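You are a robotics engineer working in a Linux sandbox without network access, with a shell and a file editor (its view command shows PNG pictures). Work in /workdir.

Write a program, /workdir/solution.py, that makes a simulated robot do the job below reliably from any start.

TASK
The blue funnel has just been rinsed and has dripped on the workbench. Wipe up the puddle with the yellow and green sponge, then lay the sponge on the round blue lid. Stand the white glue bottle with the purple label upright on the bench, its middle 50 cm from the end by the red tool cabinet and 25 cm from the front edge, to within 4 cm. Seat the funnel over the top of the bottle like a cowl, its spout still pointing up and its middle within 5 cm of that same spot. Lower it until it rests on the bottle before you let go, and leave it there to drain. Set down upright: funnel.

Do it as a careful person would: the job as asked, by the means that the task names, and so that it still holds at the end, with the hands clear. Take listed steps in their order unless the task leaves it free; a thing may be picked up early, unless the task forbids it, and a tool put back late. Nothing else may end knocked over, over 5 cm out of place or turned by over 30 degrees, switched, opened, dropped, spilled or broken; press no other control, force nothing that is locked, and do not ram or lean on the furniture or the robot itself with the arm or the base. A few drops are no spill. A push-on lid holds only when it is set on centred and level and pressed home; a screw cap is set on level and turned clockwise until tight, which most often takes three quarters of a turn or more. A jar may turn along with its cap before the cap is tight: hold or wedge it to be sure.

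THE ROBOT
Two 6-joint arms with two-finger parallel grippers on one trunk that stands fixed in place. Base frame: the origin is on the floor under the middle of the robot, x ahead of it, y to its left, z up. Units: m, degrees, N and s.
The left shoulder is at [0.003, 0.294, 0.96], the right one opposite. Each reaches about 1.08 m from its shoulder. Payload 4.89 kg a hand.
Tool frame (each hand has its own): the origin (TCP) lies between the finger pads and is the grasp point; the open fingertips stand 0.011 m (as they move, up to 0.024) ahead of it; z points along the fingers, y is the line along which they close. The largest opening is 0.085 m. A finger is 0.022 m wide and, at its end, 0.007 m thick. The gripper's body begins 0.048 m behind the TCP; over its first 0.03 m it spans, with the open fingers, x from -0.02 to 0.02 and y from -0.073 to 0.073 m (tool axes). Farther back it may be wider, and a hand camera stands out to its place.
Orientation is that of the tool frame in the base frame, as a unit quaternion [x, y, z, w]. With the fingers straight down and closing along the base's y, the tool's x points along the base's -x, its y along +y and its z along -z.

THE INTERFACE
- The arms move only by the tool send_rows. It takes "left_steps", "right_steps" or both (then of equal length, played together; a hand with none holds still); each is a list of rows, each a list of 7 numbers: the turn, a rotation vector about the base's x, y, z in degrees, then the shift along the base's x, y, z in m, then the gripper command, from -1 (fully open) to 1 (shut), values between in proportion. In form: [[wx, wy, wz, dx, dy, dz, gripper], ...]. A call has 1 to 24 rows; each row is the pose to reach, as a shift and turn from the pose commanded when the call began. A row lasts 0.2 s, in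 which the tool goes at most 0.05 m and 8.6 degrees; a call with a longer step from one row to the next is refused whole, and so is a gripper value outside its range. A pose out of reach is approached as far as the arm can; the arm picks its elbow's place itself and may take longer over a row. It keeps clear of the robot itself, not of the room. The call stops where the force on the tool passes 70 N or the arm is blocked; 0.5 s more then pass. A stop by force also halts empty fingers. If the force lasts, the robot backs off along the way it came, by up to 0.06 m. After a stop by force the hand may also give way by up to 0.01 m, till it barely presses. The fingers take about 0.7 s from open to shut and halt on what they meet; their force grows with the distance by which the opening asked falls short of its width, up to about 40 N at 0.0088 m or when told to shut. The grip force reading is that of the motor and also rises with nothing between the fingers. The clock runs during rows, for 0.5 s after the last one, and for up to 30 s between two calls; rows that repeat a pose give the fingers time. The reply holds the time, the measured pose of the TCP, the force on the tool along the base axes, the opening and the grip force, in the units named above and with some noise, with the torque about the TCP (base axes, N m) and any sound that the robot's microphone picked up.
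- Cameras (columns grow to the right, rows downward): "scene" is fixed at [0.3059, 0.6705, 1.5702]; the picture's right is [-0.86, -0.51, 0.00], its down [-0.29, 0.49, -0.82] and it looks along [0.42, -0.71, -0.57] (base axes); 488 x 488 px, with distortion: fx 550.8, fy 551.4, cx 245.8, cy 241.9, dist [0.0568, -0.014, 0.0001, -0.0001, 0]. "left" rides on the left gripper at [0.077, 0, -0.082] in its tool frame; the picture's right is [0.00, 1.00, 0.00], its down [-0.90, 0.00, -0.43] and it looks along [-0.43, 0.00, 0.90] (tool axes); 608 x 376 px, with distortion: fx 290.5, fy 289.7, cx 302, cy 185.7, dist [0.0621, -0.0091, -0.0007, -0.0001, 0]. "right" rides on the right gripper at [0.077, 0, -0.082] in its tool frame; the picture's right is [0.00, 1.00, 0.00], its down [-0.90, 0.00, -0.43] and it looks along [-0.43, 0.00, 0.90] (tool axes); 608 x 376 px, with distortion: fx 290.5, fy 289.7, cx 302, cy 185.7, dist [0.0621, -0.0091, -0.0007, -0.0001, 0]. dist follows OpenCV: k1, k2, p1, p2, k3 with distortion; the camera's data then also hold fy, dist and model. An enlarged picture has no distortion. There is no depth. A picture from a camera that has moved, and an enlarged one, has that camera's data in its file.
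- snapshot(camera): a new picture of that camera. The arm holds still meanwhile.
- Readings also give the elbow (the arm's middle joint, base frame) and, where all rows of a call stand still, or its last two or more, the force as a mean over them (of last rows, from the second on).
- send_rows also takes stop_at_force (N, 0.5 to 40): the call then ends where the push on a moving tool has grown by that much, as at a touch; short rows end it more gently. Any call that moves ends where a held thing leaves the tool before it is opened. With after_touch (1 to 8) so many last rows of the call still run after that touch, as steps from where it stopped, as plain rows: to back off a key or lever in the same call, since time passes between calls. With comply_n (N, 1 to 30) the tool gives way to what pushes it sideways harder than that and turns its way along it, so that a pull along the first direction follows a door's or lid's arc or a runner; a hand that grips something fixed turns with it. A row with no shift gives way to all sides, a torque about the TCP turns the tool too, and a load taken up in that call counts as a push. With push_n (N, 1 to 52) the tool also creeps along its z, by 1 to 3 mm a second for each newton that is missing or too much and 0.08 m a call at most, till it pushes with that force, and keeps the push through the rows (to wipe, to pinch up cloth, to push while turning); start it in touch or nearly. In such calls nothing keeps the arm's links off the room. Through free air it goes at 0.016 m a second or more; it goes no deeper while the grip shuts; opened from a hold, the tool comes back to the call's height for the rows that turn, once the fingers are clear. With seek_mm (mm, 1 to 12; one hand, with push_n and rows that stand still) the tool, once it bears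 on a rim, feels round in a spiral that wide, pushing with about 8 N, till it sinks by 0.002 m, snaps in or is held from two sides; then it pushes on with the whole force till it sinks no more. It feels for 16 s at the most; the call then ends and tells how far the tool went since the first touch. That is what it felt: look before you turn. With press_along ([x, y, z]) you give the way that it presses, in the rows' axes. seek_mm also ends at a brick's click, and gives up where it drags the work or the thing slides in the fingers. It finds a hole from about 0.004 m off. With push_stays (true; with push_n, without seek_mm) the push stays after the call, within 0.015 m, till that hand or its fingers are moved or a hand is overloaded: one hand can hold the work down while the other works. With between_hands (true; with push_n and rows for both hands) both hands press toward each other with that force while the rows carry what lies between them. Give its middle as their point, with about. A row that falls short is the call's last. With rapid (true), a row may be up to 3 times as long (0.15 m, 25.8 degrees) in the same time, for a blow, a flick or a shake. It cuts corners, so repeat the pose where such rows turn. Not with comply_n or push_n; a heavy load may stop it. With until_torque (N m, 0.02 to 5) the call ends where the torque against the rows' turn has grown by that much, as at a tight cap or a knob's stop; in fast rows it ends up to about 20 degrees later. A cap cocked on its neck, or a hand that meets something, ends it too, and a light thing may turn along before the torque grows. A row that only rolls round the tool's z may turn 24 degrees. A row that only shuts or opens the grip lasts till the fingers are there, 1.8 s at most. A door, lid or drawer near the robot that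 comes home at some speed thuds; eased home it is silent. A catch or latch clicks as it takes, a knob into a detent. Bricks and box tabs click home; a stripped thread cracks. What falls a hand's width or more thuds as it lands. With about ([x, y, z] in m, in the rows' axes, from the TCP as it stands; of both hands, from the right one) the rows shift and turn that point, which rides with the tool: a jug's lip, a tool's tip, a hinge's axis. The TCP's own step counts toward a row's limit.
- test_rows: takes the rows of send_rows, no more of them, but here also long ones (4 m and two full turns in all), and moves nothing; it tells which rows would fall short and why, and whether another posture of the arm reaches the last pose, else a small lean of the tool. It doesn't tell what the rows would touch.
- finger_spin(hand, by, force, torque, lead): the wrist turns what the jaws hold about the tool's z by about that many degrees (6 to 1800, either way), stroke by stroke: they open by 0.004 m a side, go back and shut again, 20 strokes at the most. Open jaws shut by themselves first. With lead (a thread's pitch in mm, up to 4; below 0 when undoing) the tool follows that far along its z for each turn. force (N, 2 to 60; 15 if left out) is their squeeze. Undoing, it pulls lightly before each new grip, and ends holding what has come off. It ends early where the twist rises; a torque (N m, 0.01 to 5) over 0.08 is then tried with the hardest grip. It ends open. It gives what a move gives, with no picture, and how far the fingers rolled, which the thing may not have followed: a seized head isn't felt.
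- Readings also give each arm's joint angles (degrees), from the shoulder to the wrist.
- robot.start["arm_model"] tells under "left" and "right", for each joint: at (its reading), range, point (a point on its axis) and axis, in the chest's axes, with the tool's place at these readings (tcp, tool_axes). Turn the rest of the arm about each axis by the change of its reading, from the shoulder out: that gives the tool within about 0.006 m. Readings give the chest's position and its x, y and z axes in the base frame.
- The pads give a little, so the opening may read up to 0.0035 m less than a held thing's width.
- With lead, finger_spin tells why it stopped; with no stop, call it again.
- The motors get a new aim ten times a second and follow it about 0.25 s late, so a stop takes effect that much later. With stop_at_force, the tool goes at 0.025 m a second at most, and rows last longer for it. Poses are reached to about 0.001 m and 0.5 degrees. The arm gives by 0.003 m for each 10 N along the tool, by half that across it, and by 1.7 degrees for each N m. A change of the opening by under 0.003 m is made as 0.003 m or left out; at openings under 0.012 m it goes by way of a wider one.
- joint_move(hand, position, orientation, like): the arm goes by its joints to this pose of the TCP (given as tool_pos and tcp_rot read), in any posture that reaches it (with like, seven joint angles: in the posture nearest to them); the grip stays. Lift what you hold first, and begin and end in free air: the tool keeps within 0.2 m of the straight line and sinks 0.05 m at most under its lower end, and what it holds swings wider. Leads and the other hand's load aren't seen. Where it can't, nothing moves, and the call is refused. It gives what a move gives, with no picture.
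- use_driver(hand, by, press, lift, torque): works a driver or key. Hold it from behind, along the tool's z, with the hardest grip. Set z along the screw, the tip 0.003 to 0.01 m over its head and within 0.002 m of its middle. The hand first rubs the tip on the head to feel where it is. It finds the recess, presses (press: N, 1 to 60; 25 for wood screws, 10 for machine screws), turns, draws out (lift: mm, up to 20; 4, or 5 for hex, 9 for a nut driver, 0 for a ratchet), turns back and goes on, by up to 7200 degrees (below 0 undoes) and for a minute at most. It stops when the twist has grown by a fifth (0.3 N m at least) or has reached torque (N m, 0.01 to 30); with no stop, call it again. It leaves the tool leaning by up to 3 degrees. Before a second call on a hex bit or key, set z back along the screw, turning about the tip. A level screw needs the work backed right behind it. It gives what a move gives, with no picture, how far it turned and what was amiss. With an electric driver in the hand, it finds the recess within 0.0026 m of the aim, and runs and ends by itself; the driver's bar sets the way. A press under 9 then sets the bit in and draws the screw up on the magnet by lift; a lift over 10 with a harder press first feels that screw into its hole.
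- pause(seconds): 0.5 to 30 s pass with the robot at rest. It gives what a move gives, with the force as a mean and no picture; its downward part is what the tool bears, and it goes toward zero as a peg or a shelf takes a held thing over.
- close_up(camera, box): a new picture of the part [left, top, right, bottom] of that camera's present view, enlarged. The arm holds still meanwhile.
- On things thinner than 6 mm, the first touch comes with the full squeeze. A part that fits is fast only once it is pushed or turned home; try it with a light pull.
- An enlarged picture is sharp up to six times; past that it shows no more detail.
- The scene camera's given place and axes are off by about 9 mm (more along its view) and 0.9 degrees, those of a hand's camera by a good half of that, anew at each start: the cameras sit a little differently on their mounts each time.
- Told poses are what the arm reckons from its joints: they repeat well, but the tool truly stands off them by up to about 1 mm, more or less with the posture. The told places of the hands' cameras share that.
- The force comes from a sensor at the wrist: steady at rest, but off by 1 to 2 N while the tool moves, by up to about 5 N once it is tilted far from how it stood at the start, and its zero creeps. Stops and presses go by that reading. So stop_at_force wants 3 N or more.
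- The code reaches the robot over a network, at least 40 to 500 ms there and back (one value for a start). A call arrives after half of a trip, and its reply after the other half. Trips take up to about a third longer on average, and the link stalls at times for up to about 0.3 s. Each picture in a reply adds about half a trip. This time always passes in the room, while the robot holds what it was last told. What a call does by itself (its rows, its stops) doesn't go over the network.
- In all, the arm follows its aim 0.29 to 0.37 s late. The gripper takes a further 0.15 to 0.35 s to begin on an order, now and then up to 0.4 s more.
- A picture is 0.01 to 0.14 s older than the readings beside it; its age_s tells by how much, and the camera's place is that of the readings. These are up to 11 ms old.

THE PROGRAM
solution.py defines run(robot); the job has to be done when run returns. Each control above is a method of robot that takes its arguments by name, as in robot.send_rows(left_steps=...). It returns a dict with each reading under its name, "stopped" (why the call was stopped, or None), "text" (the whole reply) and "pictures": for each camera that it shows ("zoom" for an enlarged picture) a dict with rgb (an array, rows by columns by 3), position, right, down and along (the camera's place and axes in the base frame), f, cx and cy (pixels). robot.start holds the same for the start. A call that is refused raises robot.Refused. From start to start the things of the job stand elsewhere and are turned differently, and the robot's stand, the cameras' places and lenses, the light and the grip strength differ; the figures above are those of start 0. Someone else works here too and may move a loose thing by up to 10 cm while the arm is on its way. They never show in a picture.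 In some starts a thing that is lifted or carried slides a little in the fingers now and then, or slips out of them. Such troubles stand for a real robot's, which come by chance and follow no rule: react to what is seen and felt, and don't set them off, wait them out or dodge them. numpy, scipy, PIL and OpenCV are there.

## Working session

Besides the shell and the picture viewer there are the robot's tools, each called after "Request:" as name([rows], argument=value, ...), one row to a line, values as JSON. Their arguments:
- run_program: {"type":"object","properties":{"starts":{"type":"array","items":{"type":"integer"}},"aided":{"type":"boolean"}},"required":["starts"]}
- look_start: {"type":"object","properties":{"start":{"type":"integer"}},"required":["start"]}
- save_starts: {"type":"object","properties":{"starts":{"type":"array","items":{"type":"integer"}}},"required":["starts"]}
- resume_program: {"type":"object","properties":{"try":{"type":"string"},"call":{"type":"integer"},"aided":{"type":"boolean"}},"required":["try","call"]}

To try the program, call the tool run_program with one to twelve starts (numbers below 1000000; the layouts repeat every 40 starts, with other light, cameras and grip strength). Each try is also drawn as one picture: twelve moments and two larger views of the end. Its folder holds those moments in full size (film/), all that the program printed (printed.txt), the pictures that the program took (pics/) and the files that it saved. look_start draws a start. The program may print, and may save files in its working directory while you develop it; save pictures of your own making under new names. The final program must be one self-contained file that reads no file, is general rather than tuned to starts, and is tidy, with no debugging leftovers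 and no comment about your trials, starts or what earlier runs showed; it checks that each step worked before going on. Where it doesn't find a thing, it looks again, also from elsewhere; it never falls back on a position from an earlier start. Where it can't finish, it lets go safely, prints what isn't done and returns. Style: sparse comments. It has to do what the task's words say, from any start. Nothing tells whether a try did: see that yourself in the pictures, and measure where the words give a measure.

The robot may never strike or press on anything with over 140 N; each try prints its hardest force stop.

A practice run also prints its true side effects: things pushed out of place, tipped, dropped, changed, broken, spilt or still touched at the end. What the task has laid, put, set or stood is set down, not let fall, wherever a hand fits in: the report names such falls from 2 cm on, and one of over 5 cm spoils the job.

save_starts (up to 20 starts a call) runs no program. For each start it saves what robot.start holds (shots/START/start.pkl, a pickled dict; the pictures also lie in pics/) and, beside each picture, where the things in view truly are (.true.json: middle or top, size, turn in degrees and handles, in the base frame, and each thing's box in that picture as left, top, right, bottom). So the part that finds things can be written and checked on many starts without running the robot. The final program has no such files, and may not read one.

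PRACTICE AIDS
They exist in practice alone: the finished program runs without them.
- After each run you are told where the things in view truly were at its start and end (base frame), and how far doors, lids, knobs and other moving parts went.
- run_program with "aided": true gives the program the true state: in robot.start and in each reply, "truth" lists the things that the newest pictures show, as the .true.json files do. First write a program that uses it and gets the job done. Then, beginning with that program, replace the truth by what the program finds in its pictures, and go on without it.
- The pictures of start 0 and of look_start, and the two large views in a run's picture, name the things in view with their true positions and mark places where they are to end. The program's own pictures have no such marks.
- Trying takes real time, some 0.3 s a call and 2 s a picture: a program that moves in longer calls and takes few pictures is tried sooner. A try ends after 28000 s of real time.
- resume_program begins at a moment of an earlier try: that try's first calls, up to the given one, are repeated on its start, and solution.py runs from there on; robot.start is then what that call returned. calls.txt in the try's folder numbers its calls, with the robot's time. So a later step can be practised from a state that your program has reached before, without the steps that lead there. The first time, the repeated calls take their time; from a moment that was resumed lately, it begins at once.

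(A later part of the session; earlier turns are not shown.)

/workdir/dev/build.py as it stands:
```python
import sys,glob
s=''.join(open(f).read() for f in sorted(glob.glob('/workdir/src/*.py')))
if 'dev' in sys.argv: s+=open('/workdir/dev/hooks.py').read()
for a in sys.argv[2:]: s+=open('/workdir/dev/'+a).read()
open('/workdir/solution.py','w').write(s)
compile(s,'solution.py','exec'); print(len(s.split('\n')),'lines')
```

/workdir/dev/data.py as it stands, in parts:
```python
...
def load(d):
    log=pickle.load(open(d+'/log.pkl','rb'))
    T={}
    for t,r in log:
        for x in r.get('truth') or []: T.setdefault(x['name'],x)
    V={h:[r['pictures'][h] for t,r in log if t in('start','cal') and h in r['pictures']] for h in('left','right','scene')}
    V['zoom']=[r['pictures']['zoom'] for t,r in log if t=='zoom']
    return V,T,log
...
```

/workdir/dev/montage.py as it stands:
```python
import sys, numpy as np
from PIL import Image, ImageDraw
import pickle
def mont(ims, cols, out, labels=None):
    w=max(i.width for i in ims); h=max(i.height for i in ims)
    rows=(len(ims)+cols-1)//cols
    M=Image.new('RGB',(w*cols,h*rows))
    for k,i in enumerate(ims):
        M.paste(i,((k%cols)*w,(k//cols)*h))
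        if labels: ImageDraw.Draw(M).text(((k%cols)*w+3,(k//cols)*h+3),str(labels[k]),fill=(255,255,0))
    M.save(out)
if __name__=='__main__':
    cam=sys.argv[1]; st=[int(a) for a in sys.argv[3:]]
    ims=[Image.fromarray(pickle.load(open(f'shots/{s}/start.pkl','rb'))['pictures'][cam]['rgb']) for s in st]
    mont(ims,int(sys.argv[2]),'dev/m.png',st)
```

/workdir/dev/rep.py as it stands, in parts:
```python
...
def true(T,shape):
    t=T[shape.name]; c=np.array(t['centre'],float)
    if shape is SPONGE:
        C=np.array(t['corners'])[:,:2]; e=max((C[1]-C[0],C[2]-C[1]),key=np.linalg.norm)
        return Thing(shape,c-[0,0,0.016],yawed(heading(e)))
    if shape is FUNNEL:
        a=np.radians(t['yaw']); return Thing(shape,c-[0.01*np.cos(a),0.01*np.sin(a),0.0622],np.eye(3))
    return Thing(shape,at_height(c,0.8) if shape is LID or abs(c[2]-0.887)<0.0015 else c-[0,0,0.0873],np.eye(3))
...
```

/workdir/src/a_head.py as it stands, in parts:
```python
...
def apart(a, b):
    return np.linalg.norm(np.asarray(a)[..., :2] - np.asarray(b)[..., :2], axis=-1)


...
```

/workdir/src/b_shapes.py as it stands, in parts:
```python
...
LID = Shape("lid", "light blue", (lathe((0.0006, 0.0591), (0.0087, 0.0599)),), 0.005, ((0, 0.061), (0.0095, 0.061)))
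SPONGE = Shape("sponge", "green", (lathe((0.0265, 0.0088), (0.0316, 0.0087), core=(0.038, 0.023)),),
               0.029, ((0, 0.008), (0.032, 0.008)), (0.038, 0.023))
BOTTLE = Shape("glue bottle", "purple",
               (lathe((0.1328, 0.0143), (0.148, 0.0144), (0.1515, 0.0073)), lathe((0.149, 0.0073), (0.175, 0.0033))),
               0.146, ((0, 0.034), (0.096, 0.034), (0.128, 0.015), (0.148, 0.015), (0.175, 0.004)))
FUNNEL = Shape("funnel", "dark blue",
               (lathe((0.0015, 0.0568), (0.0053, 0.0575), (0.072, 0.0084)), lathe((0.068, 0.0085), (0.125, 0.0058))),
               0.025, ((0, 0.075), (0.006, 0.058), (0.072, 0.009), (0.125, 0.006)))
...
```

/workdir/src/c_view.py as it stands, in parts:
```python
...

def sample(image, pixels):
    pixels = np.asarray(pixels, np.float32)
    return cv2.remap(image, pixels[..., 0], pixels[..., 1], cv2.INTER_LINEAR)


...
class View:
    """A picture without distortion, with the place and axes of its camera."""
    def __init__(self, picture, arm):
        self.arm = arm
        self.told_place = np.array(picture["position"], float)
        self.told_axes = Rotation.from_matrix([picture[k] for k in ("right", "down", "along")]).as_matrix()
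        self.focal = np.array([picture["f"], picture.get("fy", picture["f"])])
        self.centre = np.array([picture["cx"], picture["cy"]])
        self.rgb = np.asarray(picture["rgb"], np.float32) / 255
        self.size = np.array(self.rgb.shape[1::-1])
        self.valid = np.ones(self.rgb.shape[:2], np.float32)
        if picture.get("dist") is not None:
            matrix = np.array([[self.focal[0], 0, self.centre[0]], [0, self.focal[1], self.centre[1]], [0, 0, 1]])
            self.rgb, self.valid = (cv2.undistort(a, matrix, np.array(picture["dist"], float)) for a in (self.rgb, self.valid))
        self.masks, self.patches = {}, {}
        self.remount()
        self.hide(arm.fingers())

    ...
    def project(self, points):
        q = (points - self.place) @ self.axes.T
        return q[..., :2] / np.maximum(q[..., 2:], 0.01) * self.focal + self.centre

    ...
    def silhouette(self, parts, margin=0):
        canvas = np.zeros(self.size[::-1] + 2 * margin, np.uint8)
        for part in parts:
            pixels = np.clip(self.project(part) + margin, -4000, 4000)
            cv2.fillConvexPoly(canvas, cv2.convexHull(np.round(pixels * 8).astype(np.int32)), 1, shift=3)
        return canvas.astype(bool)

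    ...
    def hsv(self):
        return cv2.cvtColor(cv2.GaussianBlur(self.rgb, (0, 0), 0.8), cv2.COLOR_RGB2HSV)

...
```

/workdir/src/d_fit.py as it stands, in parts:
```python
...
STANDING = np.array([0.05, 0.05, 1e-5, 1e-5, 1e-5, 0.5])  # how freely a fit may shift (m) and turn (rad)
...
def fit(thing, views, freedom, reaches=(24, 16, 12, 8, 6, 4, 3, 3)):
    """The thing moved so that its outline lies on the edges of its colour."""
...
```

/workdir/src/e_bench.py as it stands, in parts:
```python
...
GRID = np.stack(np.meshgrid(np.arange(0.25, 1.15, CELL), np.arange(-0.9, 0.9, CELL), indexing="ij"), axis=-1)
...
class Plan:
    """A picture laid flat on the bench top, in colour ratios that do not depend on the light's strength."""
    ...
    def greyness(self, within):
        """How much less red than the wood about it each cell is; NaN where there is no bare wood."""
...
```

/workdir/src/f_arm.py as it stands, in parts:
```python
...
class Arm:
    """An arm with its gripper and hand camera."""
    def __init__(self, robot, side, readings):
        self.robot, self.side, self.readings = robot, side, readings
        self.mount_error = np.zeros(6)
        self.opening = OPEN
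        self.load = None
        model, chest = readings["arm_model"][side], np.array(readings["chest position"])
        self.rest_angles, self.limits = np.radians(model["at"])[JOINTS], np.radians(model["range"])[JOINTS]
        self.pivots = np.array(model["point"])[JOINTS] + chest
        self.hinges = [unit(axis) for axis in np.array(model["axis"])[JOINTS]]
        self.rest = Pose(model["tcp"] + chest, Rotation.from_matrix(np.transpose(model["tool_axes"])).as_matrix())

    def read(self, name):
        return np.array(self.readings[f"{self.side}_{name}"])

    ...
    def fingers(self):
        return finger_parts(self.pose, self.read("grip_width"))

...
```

```bash
cd /workdir && cat > dev/t17.py <<'E'
exec(open('/workdir/dev/rep.py').read())
import json,os
np.set_printoptions(precision=3)
rows=[]
for d in sorted(glob.glob('/workdir/shots/*'),key=lambda s:int(s.split('/')[-1])):
    st=pickle.load(open(d+'/start.pkl','rb')); rd=dict(st); T={}
    for c in('left','right','scene'):
        j=json.load(open(d+f'/pics/000_{c}.true.json'))
        for t in (j if isinstance(j,list) else j.get('things',j.get('truth'))): T[t['name']]=t
    for h in('left','right'):
        v=View(st['pictures'][h],Arm(None,h,rd)); r=dict(start=int(d.split('/')[-1]),h=h)
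        for sh in (LID,SPONGE,BOTTLE,FUNNEL):
            t=true(T,sh); 
            if v.project(t.middle).min()<15 or (v.size-v.project(t.middle)).min()<15: continue
            sil=v.silhouette(t.parts)
            if (v.valid[sil]>0).mean()<0.95: continue
            t=fit(t,[v],STANDING,(8,6,4,3)); m=cv2.erode(v.silhouette(t.parts).astype(np.uint8),np.ones((3,3)))>0
            if m.sum()<15: continue
            H=v.hsv[m]
            r[sh.name]=(t.match,*np.percentile(H[:,0],[10,50,90]),*np.percentile(H[:,1],[10,50]),np.median(H[:,2]))
        lid=true(T,LID).place
        p=Plan(v,lid,[true(T,s) for s in (LID,SPONGE,BOTTLE,FUNNEL)])
        pc=lid[:2]+[-.021,.184]; dd=apart(GRID,pc)
        g=p.greyness((GRID[...,0]>lid[0]-0.14)&(GRID[...,1]>lid[1]-0.21))
        a,b=g[dd<0.025],g[(dd>0.05)&(dd<0.06)]
        if np.isfinite(a).mean()>0.8: r['pud']=(np.nanmedian(a)-np.nanpercentile(b,70),np.nanmedian(p.redness[(dd>0.05)&(dd<0.06)]))
        rows.append(r)
pickle.dump(rows,open('/workdir/dev/t17.pkl','wb'))
for k in ('lid','sponge','glue bottle','funnel','pud'):
    R=[r for r in rows if k in r]; A=np.array([r[k] for r in R])
    print(k,len(A),'\n min',A.min(0),'\n p5 ',np.percentile(A,5,axis=0),'\n med',np.median(A,0),'\n max',A.max(0))
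    print(' worst',[(R[i]['start'],R[i]['h'][0],round(float(A[i,0]),3)) for i in np.argsort(A[:,0])[:8]])
E
time python dev/t17.py
```

```text
lid 211 
 min [  0.53  202.362 202.949 203.54    0.102   0.152   0.447] 
 p5  [  0.918 204.352 204.937 205.506   0.335   0.37    0.54 ] 
 med [  0.95  206.659 207.161 208.133   0.438   0.476   0.672] 
 max [  0.952 211.261 212.276 219.266   0.6     0.652   0.926]
 worst [(134, 'r', 0.53), (207, 'l', 0.851), (126, 'l', 0.878), (129, 'r', 0.892), (133, 'l', 0.896), (7, 'r', 0.9), (289, 'l', 0.9), (171, 'r', 0.912)]
sponge 137 
 min [ 0.193 24.067 77.706 81.718  0.145  0.273  0.288] 
 p5  [  0.581  82.155 108.725 111.663   0.276   0.311   0.327] 
 med [  0.724  95.682 117.768 120.534   0.307   0.334   0.397] 
 max [  0.941 121.182 135.962 137.331   0.394   0.416   0.604]
 worst [(134, 'r', 0.193), (204, 'r', 0.369), (133, 'l', 0.495), (164, 'r', 0.498), (137, 'r', 0.51), (164, 'l', 0.558), (294, 'r', 0.575), (17, 'r', 0.582)]
glue bottle 93 
 min [  0.592 257.905 261.583 266.266   0.275   0.446   0.214] 
 p5  [  0.702 263.214 265.564 269.478   0.304   0.456   0.264] 
 med [  0.844 272.515 274.62  282.848   0.37    0.493   0.336] 
 max [  0.952 288.001 291.896 319.142   0.456   0.545   0.529]
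 worst [(250, 'l', 0.592), (15, 'l', 0.603), (17, 'l', 0.642), (201, 'l', 0.675), (247, 'l', 0.695), (208, 'l', 0.707), (284, 'l', 0.727), (14, 'l', 0.731)]
funnel 209 
 min [  0.26  218.256 219.084 220.496   0.24    0.384   0.299] 
 p5  [  0.651 219.178 220.326 223.619   0.311   0.511   0.359] 
 med [  0.825 220.613 221.855 227.083   0.399   0.571   0.467] 
 max [  0.94  226.174 230.467 265.792   0.537   0.661   0.653]
 worst [(134, 'r', 0.26), (135, 'l', 0.515), (179, 'l', 0.566), (15, 'l', 0.574), (138, 'l', 0.575), (207, 'l', 0.621), (296, 'r', 0.622), (208, 'r', 0.639)]
pud 208 
 min [0.048 0.124] 
 p5  [0.052 0.173] 
 med [0.058 0.224] 
 max [0.081 0.441]
 worst [(208, 'r', 0.048), (14, 'r', 0.049), (179, 'r', 0.049), (164, 'r', 0.05), (17, 'r', 0.05), (10, 'r', 0.05), (200, 'r', 0.051), (200, 'l', 0.052)]
real	0m53.312s
user	0m53.022s
sys	0m2.298s
```

```bash
cd /workdir && python - <<'E'
import cv2,numpy as np
L=[(134,'right'),(134,'left'),(204,'right'),(133,'left'),(164,'right'),(207,'left')]
ims=[cv2.imread(f'/workdir/shots/{s}/pics/000_{h}.png') for s,h in L]
cv2.imwrite('/workdir/dev/m.png',np.vstack([np.hstack(ims[i:i+3]) for i in (0,3)]))
import pickle
for r in pickle.load(open('dev/t17.pkl','rb')):
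    if (r['start'],r['h']) in L: print({k:(np.round(v,2).tolist() if isinstance(v,tuple) else v) for k,v in r.items()})
E
```

```text
{'start': 133, 'h': 'left', 'lid': [0.9, 205.17, 205.63, 207.87, 0.41, 0.51, 0.58], 'sponge': [0.5, 74.89, 94.7, 99.03, 0.34, 0.36, 0.38], 'funnel': [0.67, 222.87, 224.98, 238.53, 0.31, 0.53, 0.48], 'pud': [0.05000000074505806, 0.3199999928474426]}
{'start': 134, 'h': 'left', 'lid': [0.95, 206.67, 207.03, 207.55, 0.58, 0.63, 0.67], 'sponge': [0.89, 110.11, 129.99, 131.34, 0.29, 0.35, 0.38], 'glue bottle': [0.88, 263.93, 266.06, 273.07, 0.43, 0.54, 0.37], 'funnel': [0.9, 220.26, 221.23, 224.4, 0.48, 0.63, 0.49], 'pud': [0.05999999865889549, 0.1599999964237213]}
{'start': 134, 'h': 'right', 'lid': [0.53, 207.72, 212.28, 219.27, 0.1, 0.15, 0.68], 'sponge': [0.19, 26.15, 77.71, 81.72, 0.39, 0.42, 0.43], 'funnel': [0.26, 226.17, 230.47, 265.79, 0.24, 0.38, 0.44], 'pud': [0.05999999865889549, 0.4399999976158142]}
{'start': 164, 'h': 'right', 'lid': [0.93, 206.49, 207.33, 208.57, 0.39, 0.43, 0.71], 'sponge': [0.5, 78.33, 113.48, 117.58, 0.31, 0.33, 0.39], 'funnel': [0.73, 220.56, 222.05, 230.67, 0.33, 0.55, 0.49], 'pud': [0.05000000074505806, 0.23000000417232513]}
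{'start': 204, 'h': 'right', 'lid': [0.95, 207.51, 208.13, 208.75, 0.39, 0.42, 0.64], 'sponge': [0.37, 24.07, 107.62, 113.64, 0.31, 0.33, 0.36], 'funnel': [0.79, 221.55, 222.75, 230.57, 0.36, 0.55, 0.44], 'pud': [0.05000000074505806, 0.27000001072883606]}
{'start': 207, 'h': 'left', 'lid': [0.85, 204.8, 205.11, 206.1, 0.4, 0.59, 0.69], 'glue bottle': [0.89, 276.03, 279.12, 287.47, 0.38, 0.49, 0.41], 'funnel': [0.62, 220.73, 221.73, 229.73, 0.33, 0.54, 0.47]}
```

View /workdir/dev/m.png

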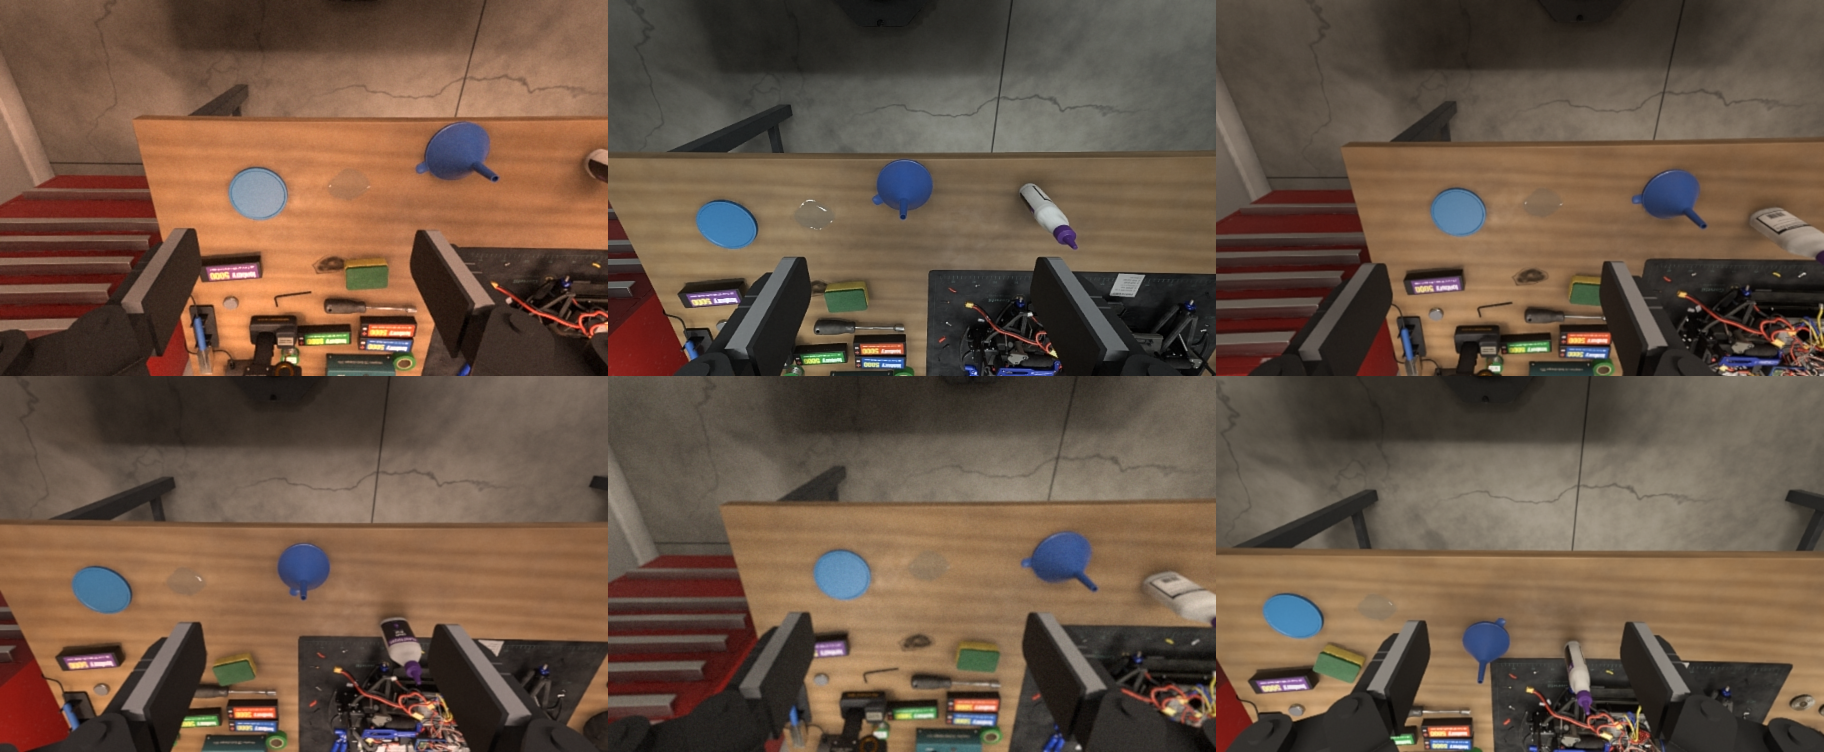

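```bash
cd /workdir && cat > dev/t18.py <<'E'
exec(open('/workdir/dev/rep.py').read())
import json,os
np.set_printoptions(precision=3)
A=[]
for d in sorted(glob.glob('/workdir/shots/*'),key=lambda s:int(s.split('/')[-1])):
    st=pickle.load(open(d+'/start.pkl','rb')); rd=dict(st); T={}
    for c in('left','right','scene'):
        j=json.load(open(d+f'/pics/000_{c}.true.json'))
        for t in (j if isinstance(j,list) else j.get('things',j.get('truth'))): T[t['name']]=t
    lid=true(T,LID).place
    for h in('left','right'):
        arm=Arm(None,h,rd); v=View(st['pictures'][h],arm)
        raw=cv2.GaussianBlur(v.rgb,(0,0),1.5)
        m=cv2.erode(v.silhouette(arm.fingers()).astype(np.uint8),np.ones((15,15)))>0
        m&=raw.sum(2)>0.02
        c=raw[m]; f=np.log(c.mean(0)); lg=np.log(c+1e-3); fm=np.median(lg-lg[:,1:2],0)
        br=c[c[:,1]>np.percentile(c[:,1],85)]; lb=np.log(br); fb=np.median(lb-lb[:,1:2],0)
        pts=np.array([[lid[0]+a,lid[1]+b,.8] for a in np.arange(-.13,.1,.005) for b in np.arange(0.05,.4,.005)])
        px=v.project(pts)[None]; w=np.log(sample(raw,px)[0][sample(v.valid,px)[0]>.99]+1e-3); w=np.median(w-w[:,1:2],0)
        A.append([int(d.split('/')[-1]),h=='left',w[0],w[2],f[0]-f[1],f[2]-f[1],fm[0],fm[2],fb[0],fb[2],np.exp(f[1])])
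A=np.array(A); print('wood mean',A[:,2:4].mean(0),'sd',A[:,2:4].std(0),'range',A[:,2:4].min(0),A[:,2:4].max(0))
for k,n in((4,'mean'),(6,'median'),(8,'bright')):
    R=A[:,2:4]-A[:,k:k+2]; print(n,'tint',A[:,k:k+2].mean(0),'resid sd',R.std(0),'range',(R-R.mean(0)).min(0),(R-R.mean(0)).max(0),'slope',[np.polyfit(A[:,k+i],A[:,2+i],1)[0].round(2) for i in(0,1)])
print(A[np.argsort(-A[:,2]+A[:,3])[:6]]); print(A[np.argsort(A[:,2]-A[:,3])[:4]])
E
python dev/t18.py
```

```text
wood mean [ 0.228 -0.309] sd [0.035 0.032] range [ 0.123 -0.425] [ 0.441 -0.217]
mean tint [ 0.128 -0.095] resid sd [0.051 0.029] range [-0.258 -0.075] [0.105 0.083] slope [np.float64(0.34), np.float64(0.53)]
median tint [ 0.065 -0.076] resid sd [0.027 0.029] range [-0.152 -0.072] [0.059 0.1  ] slope [np.float64(0.58), np.float64(0.53)]
bright tint [ 0.055 -0.075] resid sd [0.055 0.081] range [-0.176 -0.08 ] [0.052 0.261] slope [np.float64(0.31), np.float64(0.18)]
[[134.      0.      0.441  -0.425   0.347  -0.22    0.317  -0.219   0.273  -0.172   0.151]
 [283.      1.      0.349  -0.389   0.23   -0.212   0.222  -0.185   0.154  -0.123   0.174]
 [133.      1.      0.328  -0.359   0.328  -0.136   0.217  -0.136   0.117  -0.048   0.182]
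 [  9.      0.      0.293  -0.388   0.35   -0.172   0.166  -0.184   0.117  -0.127   0.207]
 [296.      0.      0.303  -0.372   0.201  -0.162   0.165  -0.165   0.126  -0.119   0.158]
 [136.      0.      0.307  -0.365   0.296  -0.181   0.197  -0.204   0.115  -0.114   0.166]]
[[292.      0.      0.139  -0.217  -0.051   0.061  -0.081   0.071  -0.08    0.072   0.159]
 [210.      0.      0.123  -0.266  -0.05   -0.022  -0.09   -0.018  -0.086  -0.004   0.135]
 [132.      1.      0.157  -0.244   0.097  -0.068  -0.004  -0.015  -0.057   0.046   0.212]
 [205.      1.      0.194  -0.228  -0.001   0.046  -0.022   0.066  -0.026   0.068   0.15 ]]
```

```bash
cd /workdir && python - <<'E'
p='src/c_view.py'; s=open(p).read()
s=s.replace('''}


def sample(''','''}
WOOD_TINT = np.array([1.28, 1.0, 0.72])


def white_balance(rgb):
    """Gains that take out a camera's colour cast, judged by the bench: the warmest large bright surface."""
    colours = cv2.blur(np.asarray(rgb, np.float32), (5, 5)).reshape(-1, 3) + 1
    tints = (colours / colours[:, 1:2])[colours[:, 1] > np.median(colours[:, 1])]
    warmth = tints[:, 0] / tints[:, 2]
    return np.float32(WOOD_TINT / np.median(tints[warmth > np.percentile(warmth, 60)], axis=0))


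def sample(''')
s=s.replace('np.asarray(picture["rgb"], np.float32) / 255','np.asarray(picture["rgb"], np.float32) / 255 * arm.gains')
open(p,'w').write(s)
p='src/f_arm.py'; s=open(p).read()
s=s.replace('''        self.mount_error = np.zeros(6)
''','''        self.mount_error = np.zeros(6)
        self.gains = white_balance(readings["pictures"][side]["rgb"])
''')
open(p,'w').write(s)
E
python dev/t18.py | head -1; python dev/t17.py
```

```text
wood mean [ 0.237 -0.308] sd [0.005 0.008] range [ 0.224 -0.339] [ 0.266 -0.282]
lid 211 
 min [  0.837 204.694 205.147 206.004   0.289   0.322   0.457] 
 p5  [  0.921 205.272 205.906 206.885   0.338   0.367   0.551] 
 med [  0.95  206.953 207.473 208.41    0.432   0.462   0.67 ] 
 max [  0.952 209.269 210.595 211.535   0.575   0.638   0.918]
 worst [(126, 'l', 0.837), (207, 'l', 0.857), (244, 'r', 0.9), (289, 'l', 0.906), (171, 'r', 0.911), (8, 'l', 0.914), (13, 'r', 0.914), (179, 'l', 0.917)]
sponge 137 
 min [  0.458  25.225 106.689 108.829   0.199   0.294   0.288] 
 p5  [  0.58   83.343 110.893 114.098   0.284   0.312   0.327] 
 med [  0.72   95.836 116.983 119.946   0.305   0.329   0.397] 
 max [  0.933 111.605 125.288 128.103   0.338   0.36    0.604]
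 worst [(204, 'r', 0.458), (134, 'r', 0.515), (137, 'r', 0.529), (164, 'r', 0.54), (164, 'l', 0.558), (299, 'l', 0.571), (294, 'r', 0.575), (298, 'r', 0.581)]
glue bottle 93 
 min [  0.685 268.877 270.783 274.513   0.281   0.453   0.219] 
 p5  [  0.728 270.3   272.35  277.817   0.304   0.467   0.265] 
 med [  0.845 274.011 276.487 285.034   0.366   0.492   0.333] 
 max [  0.952 279.892 284.298 315.197   0.428   0.527   0.514]
 worst [(179, 'r', 0.685), (247, 'l', 0.694), (14, 'l', 0.724), (131, 'l', 0.725), (168, 'l', 0.726), (244, 'l', 0.73), (214, 'r', 0.73), (15, 'l', 0.731)]
funnel 209 
 min [  0.6   219.997 220.929 224.049   0.295   0.511   0.314] 
 p5  [  0.694 220.383 221.53  225.131   0.334   0.533   0.364] 
 med [  0.835 220.875 222.097 227.862   0.396   0.572   0.47 ] 
 max [  0.917 222.007 223.405 233.538   0.495   0.61    0.638]
 worst [(296, 'l', 0.6), (179, 'l', 0.614), (19, 'r', 0.629), (207, 'l', 0.648), (19, 'l', 0.661), (8, 'l', 0.667), (164, 'l', 0.673), (138, 'l', 0.686)]
pud 208 
 min [0.048 0.209] 
 p5  [0.052 0.221] 
 med [0.058 0.233] 
 max [0.082 0.261]
 worst [(208, 'r', 0.048), (14, 'r', 0.049), (179, 'r', 0.049), (164, 'r', 0.05), (17, 'r', 0.05), (10, 'r', 0.05), (200, 'l', 0.052), (200, 'r', 0.052)]
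```

```bash
cd /workdir && python dev/build.py dev
```

```text
1402 lines
```

Request:
run_program(starts=[134,59,133,283,292,210,204,164,207,179,208,296], aided=true)

```text
start 134: the program ran to its end; ended at 340 s after 170 calls; force stops 0; side effects: none; picture: runs/025_start134/film.png
truly, at the start (base frame, m): sponge middle [0.84, -0.042, 0.816]; lid middle [0.64, -0.28, 0.805], turned -90.0 degrees; glue bottle middle [0.571, 0.364, 0.887], turned 46.0 degrees; arms' mounting strip top [0.625, 0.5, 0.8], turned -90.0 degrees; funnel middle [0.552, 0.092, 0.862], turned -59.0 degrees
truly, at the end (base frame, m): sponge middle [0.639, -0.279, 0.826]; lid middle [0.64, -0.28, 0.805], turned -90.0 degrees; glue bottle middle [0.738, 0.003, 0.887], turned 21.0 degrees; arms' mounting strip top [0.625, 0.5, 0.8], turned -90.0 degrees; funnel middle [0.743, -0.005, 0.952], turned -57.0 degrees
truly, parts that move: steering wheel turns from -35 (shut) to 35 (open) degrees: -0 at the start, -0 to -0 on the way, -0 at the end; transmitter power switch slides from 0 (shut) to 8 (open) mm: 0 at the start, 0 to 0 on the way, 0 at the end; throttle trigger slides from 0 (shut) to 12 (open) mm: -0 at the start, -0 to -0 on the way, -0 at the end; front right wheel hub turns from 0 (shut) to 360 (open) degrees: 0 at the start, 0 to 0 on the way, 0 at the end; front outer door latch turns from 0 (shut) to 90 (open) degrees: 0 at the start, 0 to 0 on the way, 0 at the end; outer battery door turns from 0 (shut) to 90 (open) degrees: 90 at the start, 90 to 90 on the way, 90 at the end
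Setback: the glue bottle is not in the fingers.
Setback: the glue bottle is not in the fingers.
Done: the puddle is wiped up, the sponge is on the lid and the funnel sits on the bottle.

start 59: the program ran to its end; ended at 215 s after 110 calls; force stops 0; side effects: none; picture: runs/025_start59/film.png
truly, at the start (base frame, m): sponge middle [0.765, -0.077, 0.816]; lid middle [0.64, -0.33, 0.805], turned -90.0 degrees; glue bottle middle [0.621, 0.311, 0.887], turned 179.0 degrees; arms' mounting strip top [0.625, 0.45, 0.8], turned -90.0 degrees; funnel middle [0.591, 0.047, 0.862], turned 148.0 degrees
truly, at the end (base frame, m): sponge middle [0.639, -0.33, 0.826]; lid middle [0.64, -0.33, 0.805], turned -90.0 degrees; glue bottle middle [0.738, -0.053, 0.887], turned 170.0 degrees; arms' mounting strip top [0.625, 0.45, 0.8], turned -90.0 degrees; funnel middle [0.73, -0.048, 0.952], turned 148.0 degrees
truly, parts that move: steering wheel turns from -35 (shut) to 35 (open) degrees: -0 at the start, -0 to -0 on the way, -0 at the end; transmitter power switch slides from 0 (shut) to 8 (open) mm: 0 at the start, 0 to 0 on the way, 0 at the end; throttle trigger slides from 0 (shut) to 12 (open) mm: -0 at the start, -0 to -0 on the way, -0 at the end; front right wheel hub turns from 0 (shut) to 360 (open) degrees: 0 at the start, 0 to 0 on the way, 0 at the end; front outer door latch turns from 0 (shut) to 90 (open) degrees: 0 at the start, 0 to 0 on the way, 0 at the end
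Done: the puddle is wiped up, the sponge is on the lid and the funnel sits on the bottle.

start 133: the program ran to its end; ended at 218 s after 111 calls; force stops 0; side effects: none; picture: runs/025_start133/film.png
truly, at the start (base frame, m): sponge middle [0.866, -0.056, 0.816]; lid middle [0.64, -0.33, 0.805], turned -90.0 degrees; glue bottle middle [0.732, 0.333, 0.887], turned -80.0 degrees; arms' mounting strip top [0.625, 0.45, 0.8], turned -90.0 degrees; funnel middle [0.589, 0.115, 0.862], turned -19.0 degrees
truly, at the end (base frame, m): sponge middle [0.642, -0.331, 0.826]; lid middle [0.64, -0.33, 0.805], turned -90.0 degrees; glue bottle middle [0.737, -0.048, 0.887], turned -107.0 degrees; arms' mounting strip top [0.625, 0.45, 0.8], turned -90.0 degrees; funnel middle [0.747, -0.052, 0.952], turned -22.0 degrees
truly, parts that move: steering wheel turns from -35 (shut) to 35 (open) degrees: -0 at the start, -0 to -0 on the way, -0 at the end; transmitter power switch slides from 0 (shut) to 8 (open) mm: 0 at the start, 0 to 0 on the way, 0 at the end; throttle trigger slides from 0 (shut) to 12 (open) mm: -0 at the start, -0 to -0 on the way, -0 at the end; front right wheel hub turns from 0 (shut) to 360 (open) degrees: 0 at the start, 0 to 0 on the way, 0 at the end; front outer door latch turns from 0 (shut) to 90 (open) degrees: 0 at the start, 0 to 0 on the way, 0 at the end
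Done: the puddle is wiped up, the sponge is on the lid and the funnel sits on the bottle.

start 283: the program ran to its end; ended at 244 s after 112 calls; force stops 0; side effects: none; picture: runs/025_start283/film.png
truly, at the start (base frame, m): sponge middle [0.795, -0.009, 0.816]; lid middle [0.64, -0.28, 0.805], turned -90.0 degrees; glue bottle middle [0.741, 0.378, 0.887], turned -131.0 degrees; arms' mounting strip top [0.625, 0.5, 0.8], turned -90.0 degrees; funnel middle [0.694, 0.255, 0.862], turned 175.0 degrees
truly, at the end (base frame, m): sponge middle [0.641, -0.282, 0.826]; lid middle [0.64, -0.28, 0.805], turned -90.0 degrees; glue bottle middle [0.738, -0.004, 0.887], turned -159.0 degrees; arms' mounting strip top [0.625, 0.5, 0.8], turned -90.0 degrees; funnel middle [0.729, -0.001, 0.952], turned 158.0 degrees
truly, parts that move: steering wheel turns from -35 (shut) to 35 (open) degrees: -0 at the start, -0 to -0 on the way, -0 at the end; transmitter power switch slides from 0 (shut) to 8 (open) mm: 0 at the start, 0 to 0 on the way, 0 at the end; throttle trigger slides from 0 (shut) to 12 (open) mm: -0 at the start, -0 to -0 on the way, -0 at the end; front right wheel hub turns from 0 (shut) to 360 (open) degrees: 0 at the start, 0 to 0 on the way, 0 at the end; front outer door latch turns from 0 (shut) to 90 (open) degrees: 0 at the start, 0 to 0 on the way, 0 at the end
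Done: the puddle is wiped up, the sponge is on the lid and the funnel sits on the bottle.

start 292: the program ran to its end; ended at 209 s after 109 calls; force stops 0; side effects: none; picture: runs/025_start292/film.png
truly, at the start (base frame, m): sponge middle [0.813, -0.138, 0.816]; lid middle [0.69, -0.33, 0.805], turned -90.0 degrees; glue bottle middle [0.766, 0.316, 0.887], turned -90.0 degrees; arms' mounting strip top [0.675, 0.45, 0.8], turned -90.0 degrees; funnel middle [0.603, 0.242, 0.862], turned 152.0 degrees
truly, at the end (base frame, m): sponge middle [0.691, -0.332, 0.826]; lid middle [0.69, -0.33, 0.805], turned -90.0 degrees; glue bottle middle [0.788, -0.048, 0.887], turned -114.0 degrees; arms' mounting strip top [0.675, 0.45, 0.8], turned -90.0 degrees; funnel middle [0.781, -0.042, 0.952], turned 137.0 degrees
truly, parts that move: steering wheel turns from -35 (shut) to 35 (open) degrees: -0 at the start, -0 to -0 on the way, -0 at the end; transmitter power switch slides from 0 (shut) to 8 (open) mm: 0 at the start, 0 to 0 on the way, 0 at the end; throttle trigger slides from 0 (shut) to 12 (open) mm: -0 at the start, -0 to -0 on the way, -0 at the end; front right wheel hub turns from 0 (shut) to 360 (open) degrees: 0 at the start, 0 to 0 on the way, 0 at the end; front outer door latch turns from 0 (shut) to 90 (open) degrees: 0 at the start, 0 to 0 on the way, 0 at the end; outer battery door turns from 0 (shut) to 90 (open) degrees: 90 at the start, 90 to 90 on the way, 90 at the end
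Done: the puddle is wiped up, the sponge is on the lid and the funnel sits on the bottle.

start 210: the program ran to its end; ended at 220 s after 109 calls; force stops 0; side effects: none; picture: runs/025_start210/film.png
truly, at the start (base frame, m): sponge middle [0.822, -0.24, 0.816]; lid middle [0.69, -0.33, 0.805], turned -90.0 degrees; glue bottle middle [0.639, 0.31, 0.887], turned 170.0 degrees; arms' mounting strip top [0.675, 0.45, 0.8], turned -90.0 degrees; funnel middle [0.755, 0.175, 0.862], turned -53.0 degrees
truly, at the end (base frame, m): sponge middle [0.69, -0.332, 0.826]; lid middle [0.69, -0.33, 0.805], turned -90.0 degrees; glue bottle middle [0.788, -0.048, 0.887], turned 148.0 degrees; arms' mounting strip top [0.675, 0.45, 0.8], turned -90.0 degrees; funnel middle [0.792, -0.058, 0.952], turned -67.0 degrees
truly, parts that move: steering wheel turns from -35 (shut) to 35 (open) degrees: -0 at the start, -0 to -0 on the way, -0 at the end; throttle trigger slides from 0 (shut) to 12 (open) mm: -0 at the start, -0 to -0 on the way, -0 at the end; front right wheel hub turns from 0 (shut) to 360 (open) degrees: 0 at the start, 0 to 0 on the way, 0 at the end; front outer door latch turns from 0 (shut) to 90 (open) degrees: 0 at the start, 0 to 0 on the way, 0 at the end; transmitter power switch slides from 0 (shut) to 8 (open) mm: 0 at the start, 0 to 0 on the way, 0 at the end
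Done: the puddle is wiped up, the sponge is on the lid and the funnel sits on the bottle.

start 204: the program ran to its end; ended at 233 s after 110 calls; force stops 0; side effects: none; picture: runs/025_start204/film.png
truly, at the start (base frame, m): sponge middle [0.858, -0.074, 0.816]; lid middle [0.64, -0.38, 0.805], turned -90.0 degrees; glue bottle middle [0.654, 0.285, 0.887], turned 108.0 degrees; arms' mounting strip top [0.625, 0.4, 0.8], turned -90.0 degrees; funnel middle [0.601, 0.064, 0.862], turned -79.0 degrees
truly, at the end (base frame, m): sponge middle [0.64, -0.382, 0.826]; lid middle [0.64, -0.38, 0.805], turned -90.0 degrees; glue bottle middle [0.737, -0.097, 0.887], turned 84.0 degrees; arms' mounting strip top [0.625, 0.4, 0.8], turned -90.0 degrees; funnel middle [0.738, -0.107, 0.952], turned -85.0 degrees
truly, parts that move: steering wheel turns from -35 (shut) to 35 (open) degrees: -0 at the start, -0 to -0 on the way, -0 at the end; transmitter power switch slides from 0 (shut) to 8 (open) mm: 0 at the start, 0 to 0 on the way, 0 at the end; throttle trigger slides from 0 (shut) to 12 (open) mm: -0 at the start, -0 to -0 on the way, -0 at the end; front right wheel hub turns from 0 (shut) to 360 (open) degrees: 0 at the start, 0 to 0 on the way, 0 at the end; front outer door latch turns from 0 (shut) to 90 (open) degrees: 0 at the start, 0 to 0 on the way, 0 at the end; outer battery door turns from 0 (shut) to 90 (open) degrees: 90 at the start, 90 to 90 on the way, 90 at the end
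Done: the puddle is wiped up, the sponge is on the lid and the funnel sits on the bottle.

start 164: the program ran to its end; ended at 221 s after 116 calls; force stops 0; side effects: none; picture: runs/025_start164/film.png
truly, at the start (base frame, m): sponge middle [0.858, -0.074, 0.816]; lid middle [0.64, -0.38, 0.805], turned -90.0 degrees; glue bottle middle [0.654, 0.285, 0.887], turned 108.0 degrees; arms' mounting strip top [0.625, 0.4, 0.8], turned -90.0 degrees; funnel middle [0.601, 0.064, 0.862], turned -79.0 degrees
truly, at the end (base frame, m): sponge middle [0.641, -0.382, 0.826]; lid middle [0.64, -0.38, 0.805], turned -90.0 degrees; glue bottle middle [0.735, -0.1, 0.887], turned 83.0 degrees; arms' mounting strip top [0.625, 0.4, 0.8], turned -90.0 degrees; funnel middle [0.735, -0.11, 0.952], turned -91.0 degrees
truly, parts that move: steering wheel turns from -35 (shut) to 35 (open) degrees: -0 at the start, -0 to -0 on the way, -0 at the end; transmitter power switch slides from 0 (shut) to 8 (open) mm: 0 at the start, 0 to 0 on the way, 0 at the end; throttle trigger slides from 0 (shut) to 12 (open) mm: -0 at the start, -0 to -0 on the way, -0 at the end; front right wheel hub turns from 0 (shut) to 360 (open) degrees: 0 at the start, 0 to 0 on the way, 0 at the end; front outer door latch turns from 0 (shut) to 90 (open) degrees: 0 at the start, 0 to 0 on the way, 0 at the end; outer battery door turns from 0 (shut) to 90 (open) degrees: 90 at the start, 90 to 90 on the way, 90 at the end
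Done: the puddle is wiped up, the sponge is on the lid and the funnel sits on the bottle.

start 207: the program ran to its end; ended at 232 s after 111 calls; force stops 0; side effects: none; picture: runs/025_start207/film.png
truly, at the start (base frame, m): sponge middle [0.823, -0.306, 0.816]; lid middle [0.69, -0.38, 0.805], turned -90.0 degrees; glue bottle middle [0.792, 0.261, 0.888], turned 5.0 degrees; arms' mounting strip top [0.675, 0.4, 0.8], turned -90.0 degrees; funnel middle [0.757, 0.054, 0.862], turned 147.0 degrees
truly, at the end (base frame, m): sponge middle [0.69, -0.38, 0.826]; lid middle [0.69, -0.38, 0.805], turned -90.0 degrees; glue bottle middle [0.791, -0.103, 0.887], turned -18.0 degrees; arms' mounting strip top [0.675, 0.4, 0.8], turned -90.0 degrees; funnel middle [0.783, -0.097, 0.952], turned 139.0 degrees
truly, parts that move: steering wheel turns from -35 (shut) to 35 (open) degrees: -0 at the start, -0 to -0 on the way, -0 at the end; throttle trigger slides from 0 (shut) to 12 (open) mm: -0 at the start, -0 to -0 on the way, -0 at the end; front right wheel hub turns from 0 (shut) to 360 (open) degrees: 0 at the start, 0 to 0 on the way, 0 at the end; front outer door latch turns from 0 (shut) to 90 (open) degrees: 0 at the start, 0 to 0 on the way, 0 at the end; transmitter power switch slides from 0 (shut) to 8 (open) mm: 0 at the start, 0 to 0 on the way, 0 at the end
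Done: the puddle is wiped up, the sponge is on the lid and the funnel sits on the bottle.

start 179: the program ran to its end; ended at 227 s after 109 calls; force stops 0; side effects: none; picture: runs/025_start179/film.png
truly, at the start (base frame, m): sponge middle [0.765, -0.077, 0.816]; lid middle [0.64, -0.33, 0.805], turned -90.0 degrees; glue bottle middle [0.621, 0.311, 0.887], turned 179.0 degrees; arms' mounting strip top [0.625, 0.45, 0.8], turned -90.0 degrees; funnel middle [0.591, 0.047, 0.862], turned 148.0 degrees
truly, at the end (base frame, m): sponge middle [0.641, -0.33, 0.826]; lid middle [0.64, -0.33, 0.805], turned -90.0 degrees; glue bottle middle [0.737, -0.052, 0.887], turned 170.0 degrees; arms' mounting strip top [0.625, 0.45, 0.8], turned -90.0 degrees; funnel middle [0.728, -0.047, 0.952], turned 151.0 degrees
truly, parts that move: steering wheel turns from -35 (shut) to 35 (open) degrees: -0 at the start, -0 to -0 on the way, -0 at the end; transmitter power switch slides from 0 (shut) to 8 (open) mm: 0 at the start, 0 to 0 on the way, 0 at the end; throttle trigger slides from 0 (shut) to 12 (open) mm: -0 at the start, -0 to -0 on the way, -0 at the end; front right wheel hub turns from 0 (shut) to 360 (open) degrees: 0 at the start, 0 to 0 on the way, 0 at the end; front outer door latch turns from 0 (shut) to 90 (open) degrees: 0 at the start, 0 to 0 on the way, 0 at the end
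Done: the puddle is wiped up, the sponge is on the lid and the funnel sits on the bottle.

start 208: the program ran to its end; ended at 300 s after 154 calls; force stops 0; side effects: none; picture: runs/025_start208/film.png
truly, at the start (base frame, m): sponge middle [0.809, 0.016, 0.816]; lid middle [0.64, -0.28, 0.805], turned -90.0 degrees; glue bottle middle [0.598, 0.364, 0.887], turned -27.0 degrees; arms' mounting strip top [0.625, 0.5, 0.8], turned -90.0 degrees; funnel middle [0.557, 0.121, 0.862], turned 40.0 degrees
truly, at the end (base frame, m): sponge middle [0.64, -0.279, 0.826]; lid middle [0.64, -0.28, 0.805], turned -90.0 degrees; glue bottle middle [0.736, 0.0, 0.887], turned 119.0 degrees; arms' mounting strip top [0.625, 0.5, 0.8], turned -90.0 degrees; funnel middle [0.744, 0.007, 0.952], turned 42.0 degrees
truly, parts that move: steering wheel turns from -35 (shut) to 35 (open) degrees: -0 at the start, -0 to -0 on the way, -0 at the end; transmitter power switch slides from 0 (shut) to 8 (open) mm: 0 at the start, 0 to 0 on the way, 0 at the end; throttle trigger slides from 0 (shut) to 12 (open) mm: -0 at the start, -0 to -0 on the way, -0 at the end; front right wheel hub turns from 0 (shut) to 360 (open) degrees: 0 at the start, 0 to 0 on the way, 0 at the end; front outer door latch turns from 0 (shut) to 90 (open) degrees: 0 at the start, 0 to 0 on the way, 0 at the end
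Setback: the glue bottle is not in the fingers.
Done: the puddle is wiped up, the sponge is on the lid and the funnel sits on the bottle.

start 296: the program ran to its end; ended at 244 s after 110 calls; force stops 0; side effects: none; picture: runs/025_start296/film.png
truly, at the start (base frame, m): sponge middle [0.823, -0.094, 0.816]; lid middle [0.69, -0.33, 0.805], turned -90.0 degrees; glue bottle middle [0.77, 0.318, 0.887], turned 145.0 degrees; arms' mounting strip top [0.675, 0.45, 0.8], turned -90.0 degrees; funnel middle [0.651, 0.07, 0.862], turned 107.0 degrees
truly, at the end (base frame, m): sponge middle [0.692, -0.331, 0.826]; lid middle [0.69, -0.33, 0.805], turned -90.0 degrees; glue bottle middle [0.786, -0.049, 0.887], turned 120.0 degrees; arms' mounting strip top [0.675, 0.45, 0.8], turned -90.0 degrees; funnel middle [0.783, -0.04, 0.952], turned 106.0 degrees
truly, parts that move: steering wheel turns from -35 (shut) to 35 (open) degrees: -0 at the start, -0 to -0 on the way, -0 at the end; throttle trigger slides from 0 (shut) to 12 (open) mm: -0 at the start, -0 to -0 on the way, -0 at the end; front right wheel hub turns from 0 (shut) to 360 (open) degrees: 0 at the start, 0 to 0 on the way, 0 at the end; front outer door latch turns from 0 (shut) to 90 (open) degrees: 0 at the start, 0 to 0 on the way, 0 at the end; outer battery door turns from 0 (shut) to 90 (open) degrees: 90 at the start, 90 to 90 on the way, 90 at the end; transmitter power switch slides from 0 (shut) to 8 (open) mm: 0 at the start, 0 to 0 on the way, 0 at the end
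Done: the puddle is wiped up, the sponge is on the lid and the funnel sits on the bottle.
```

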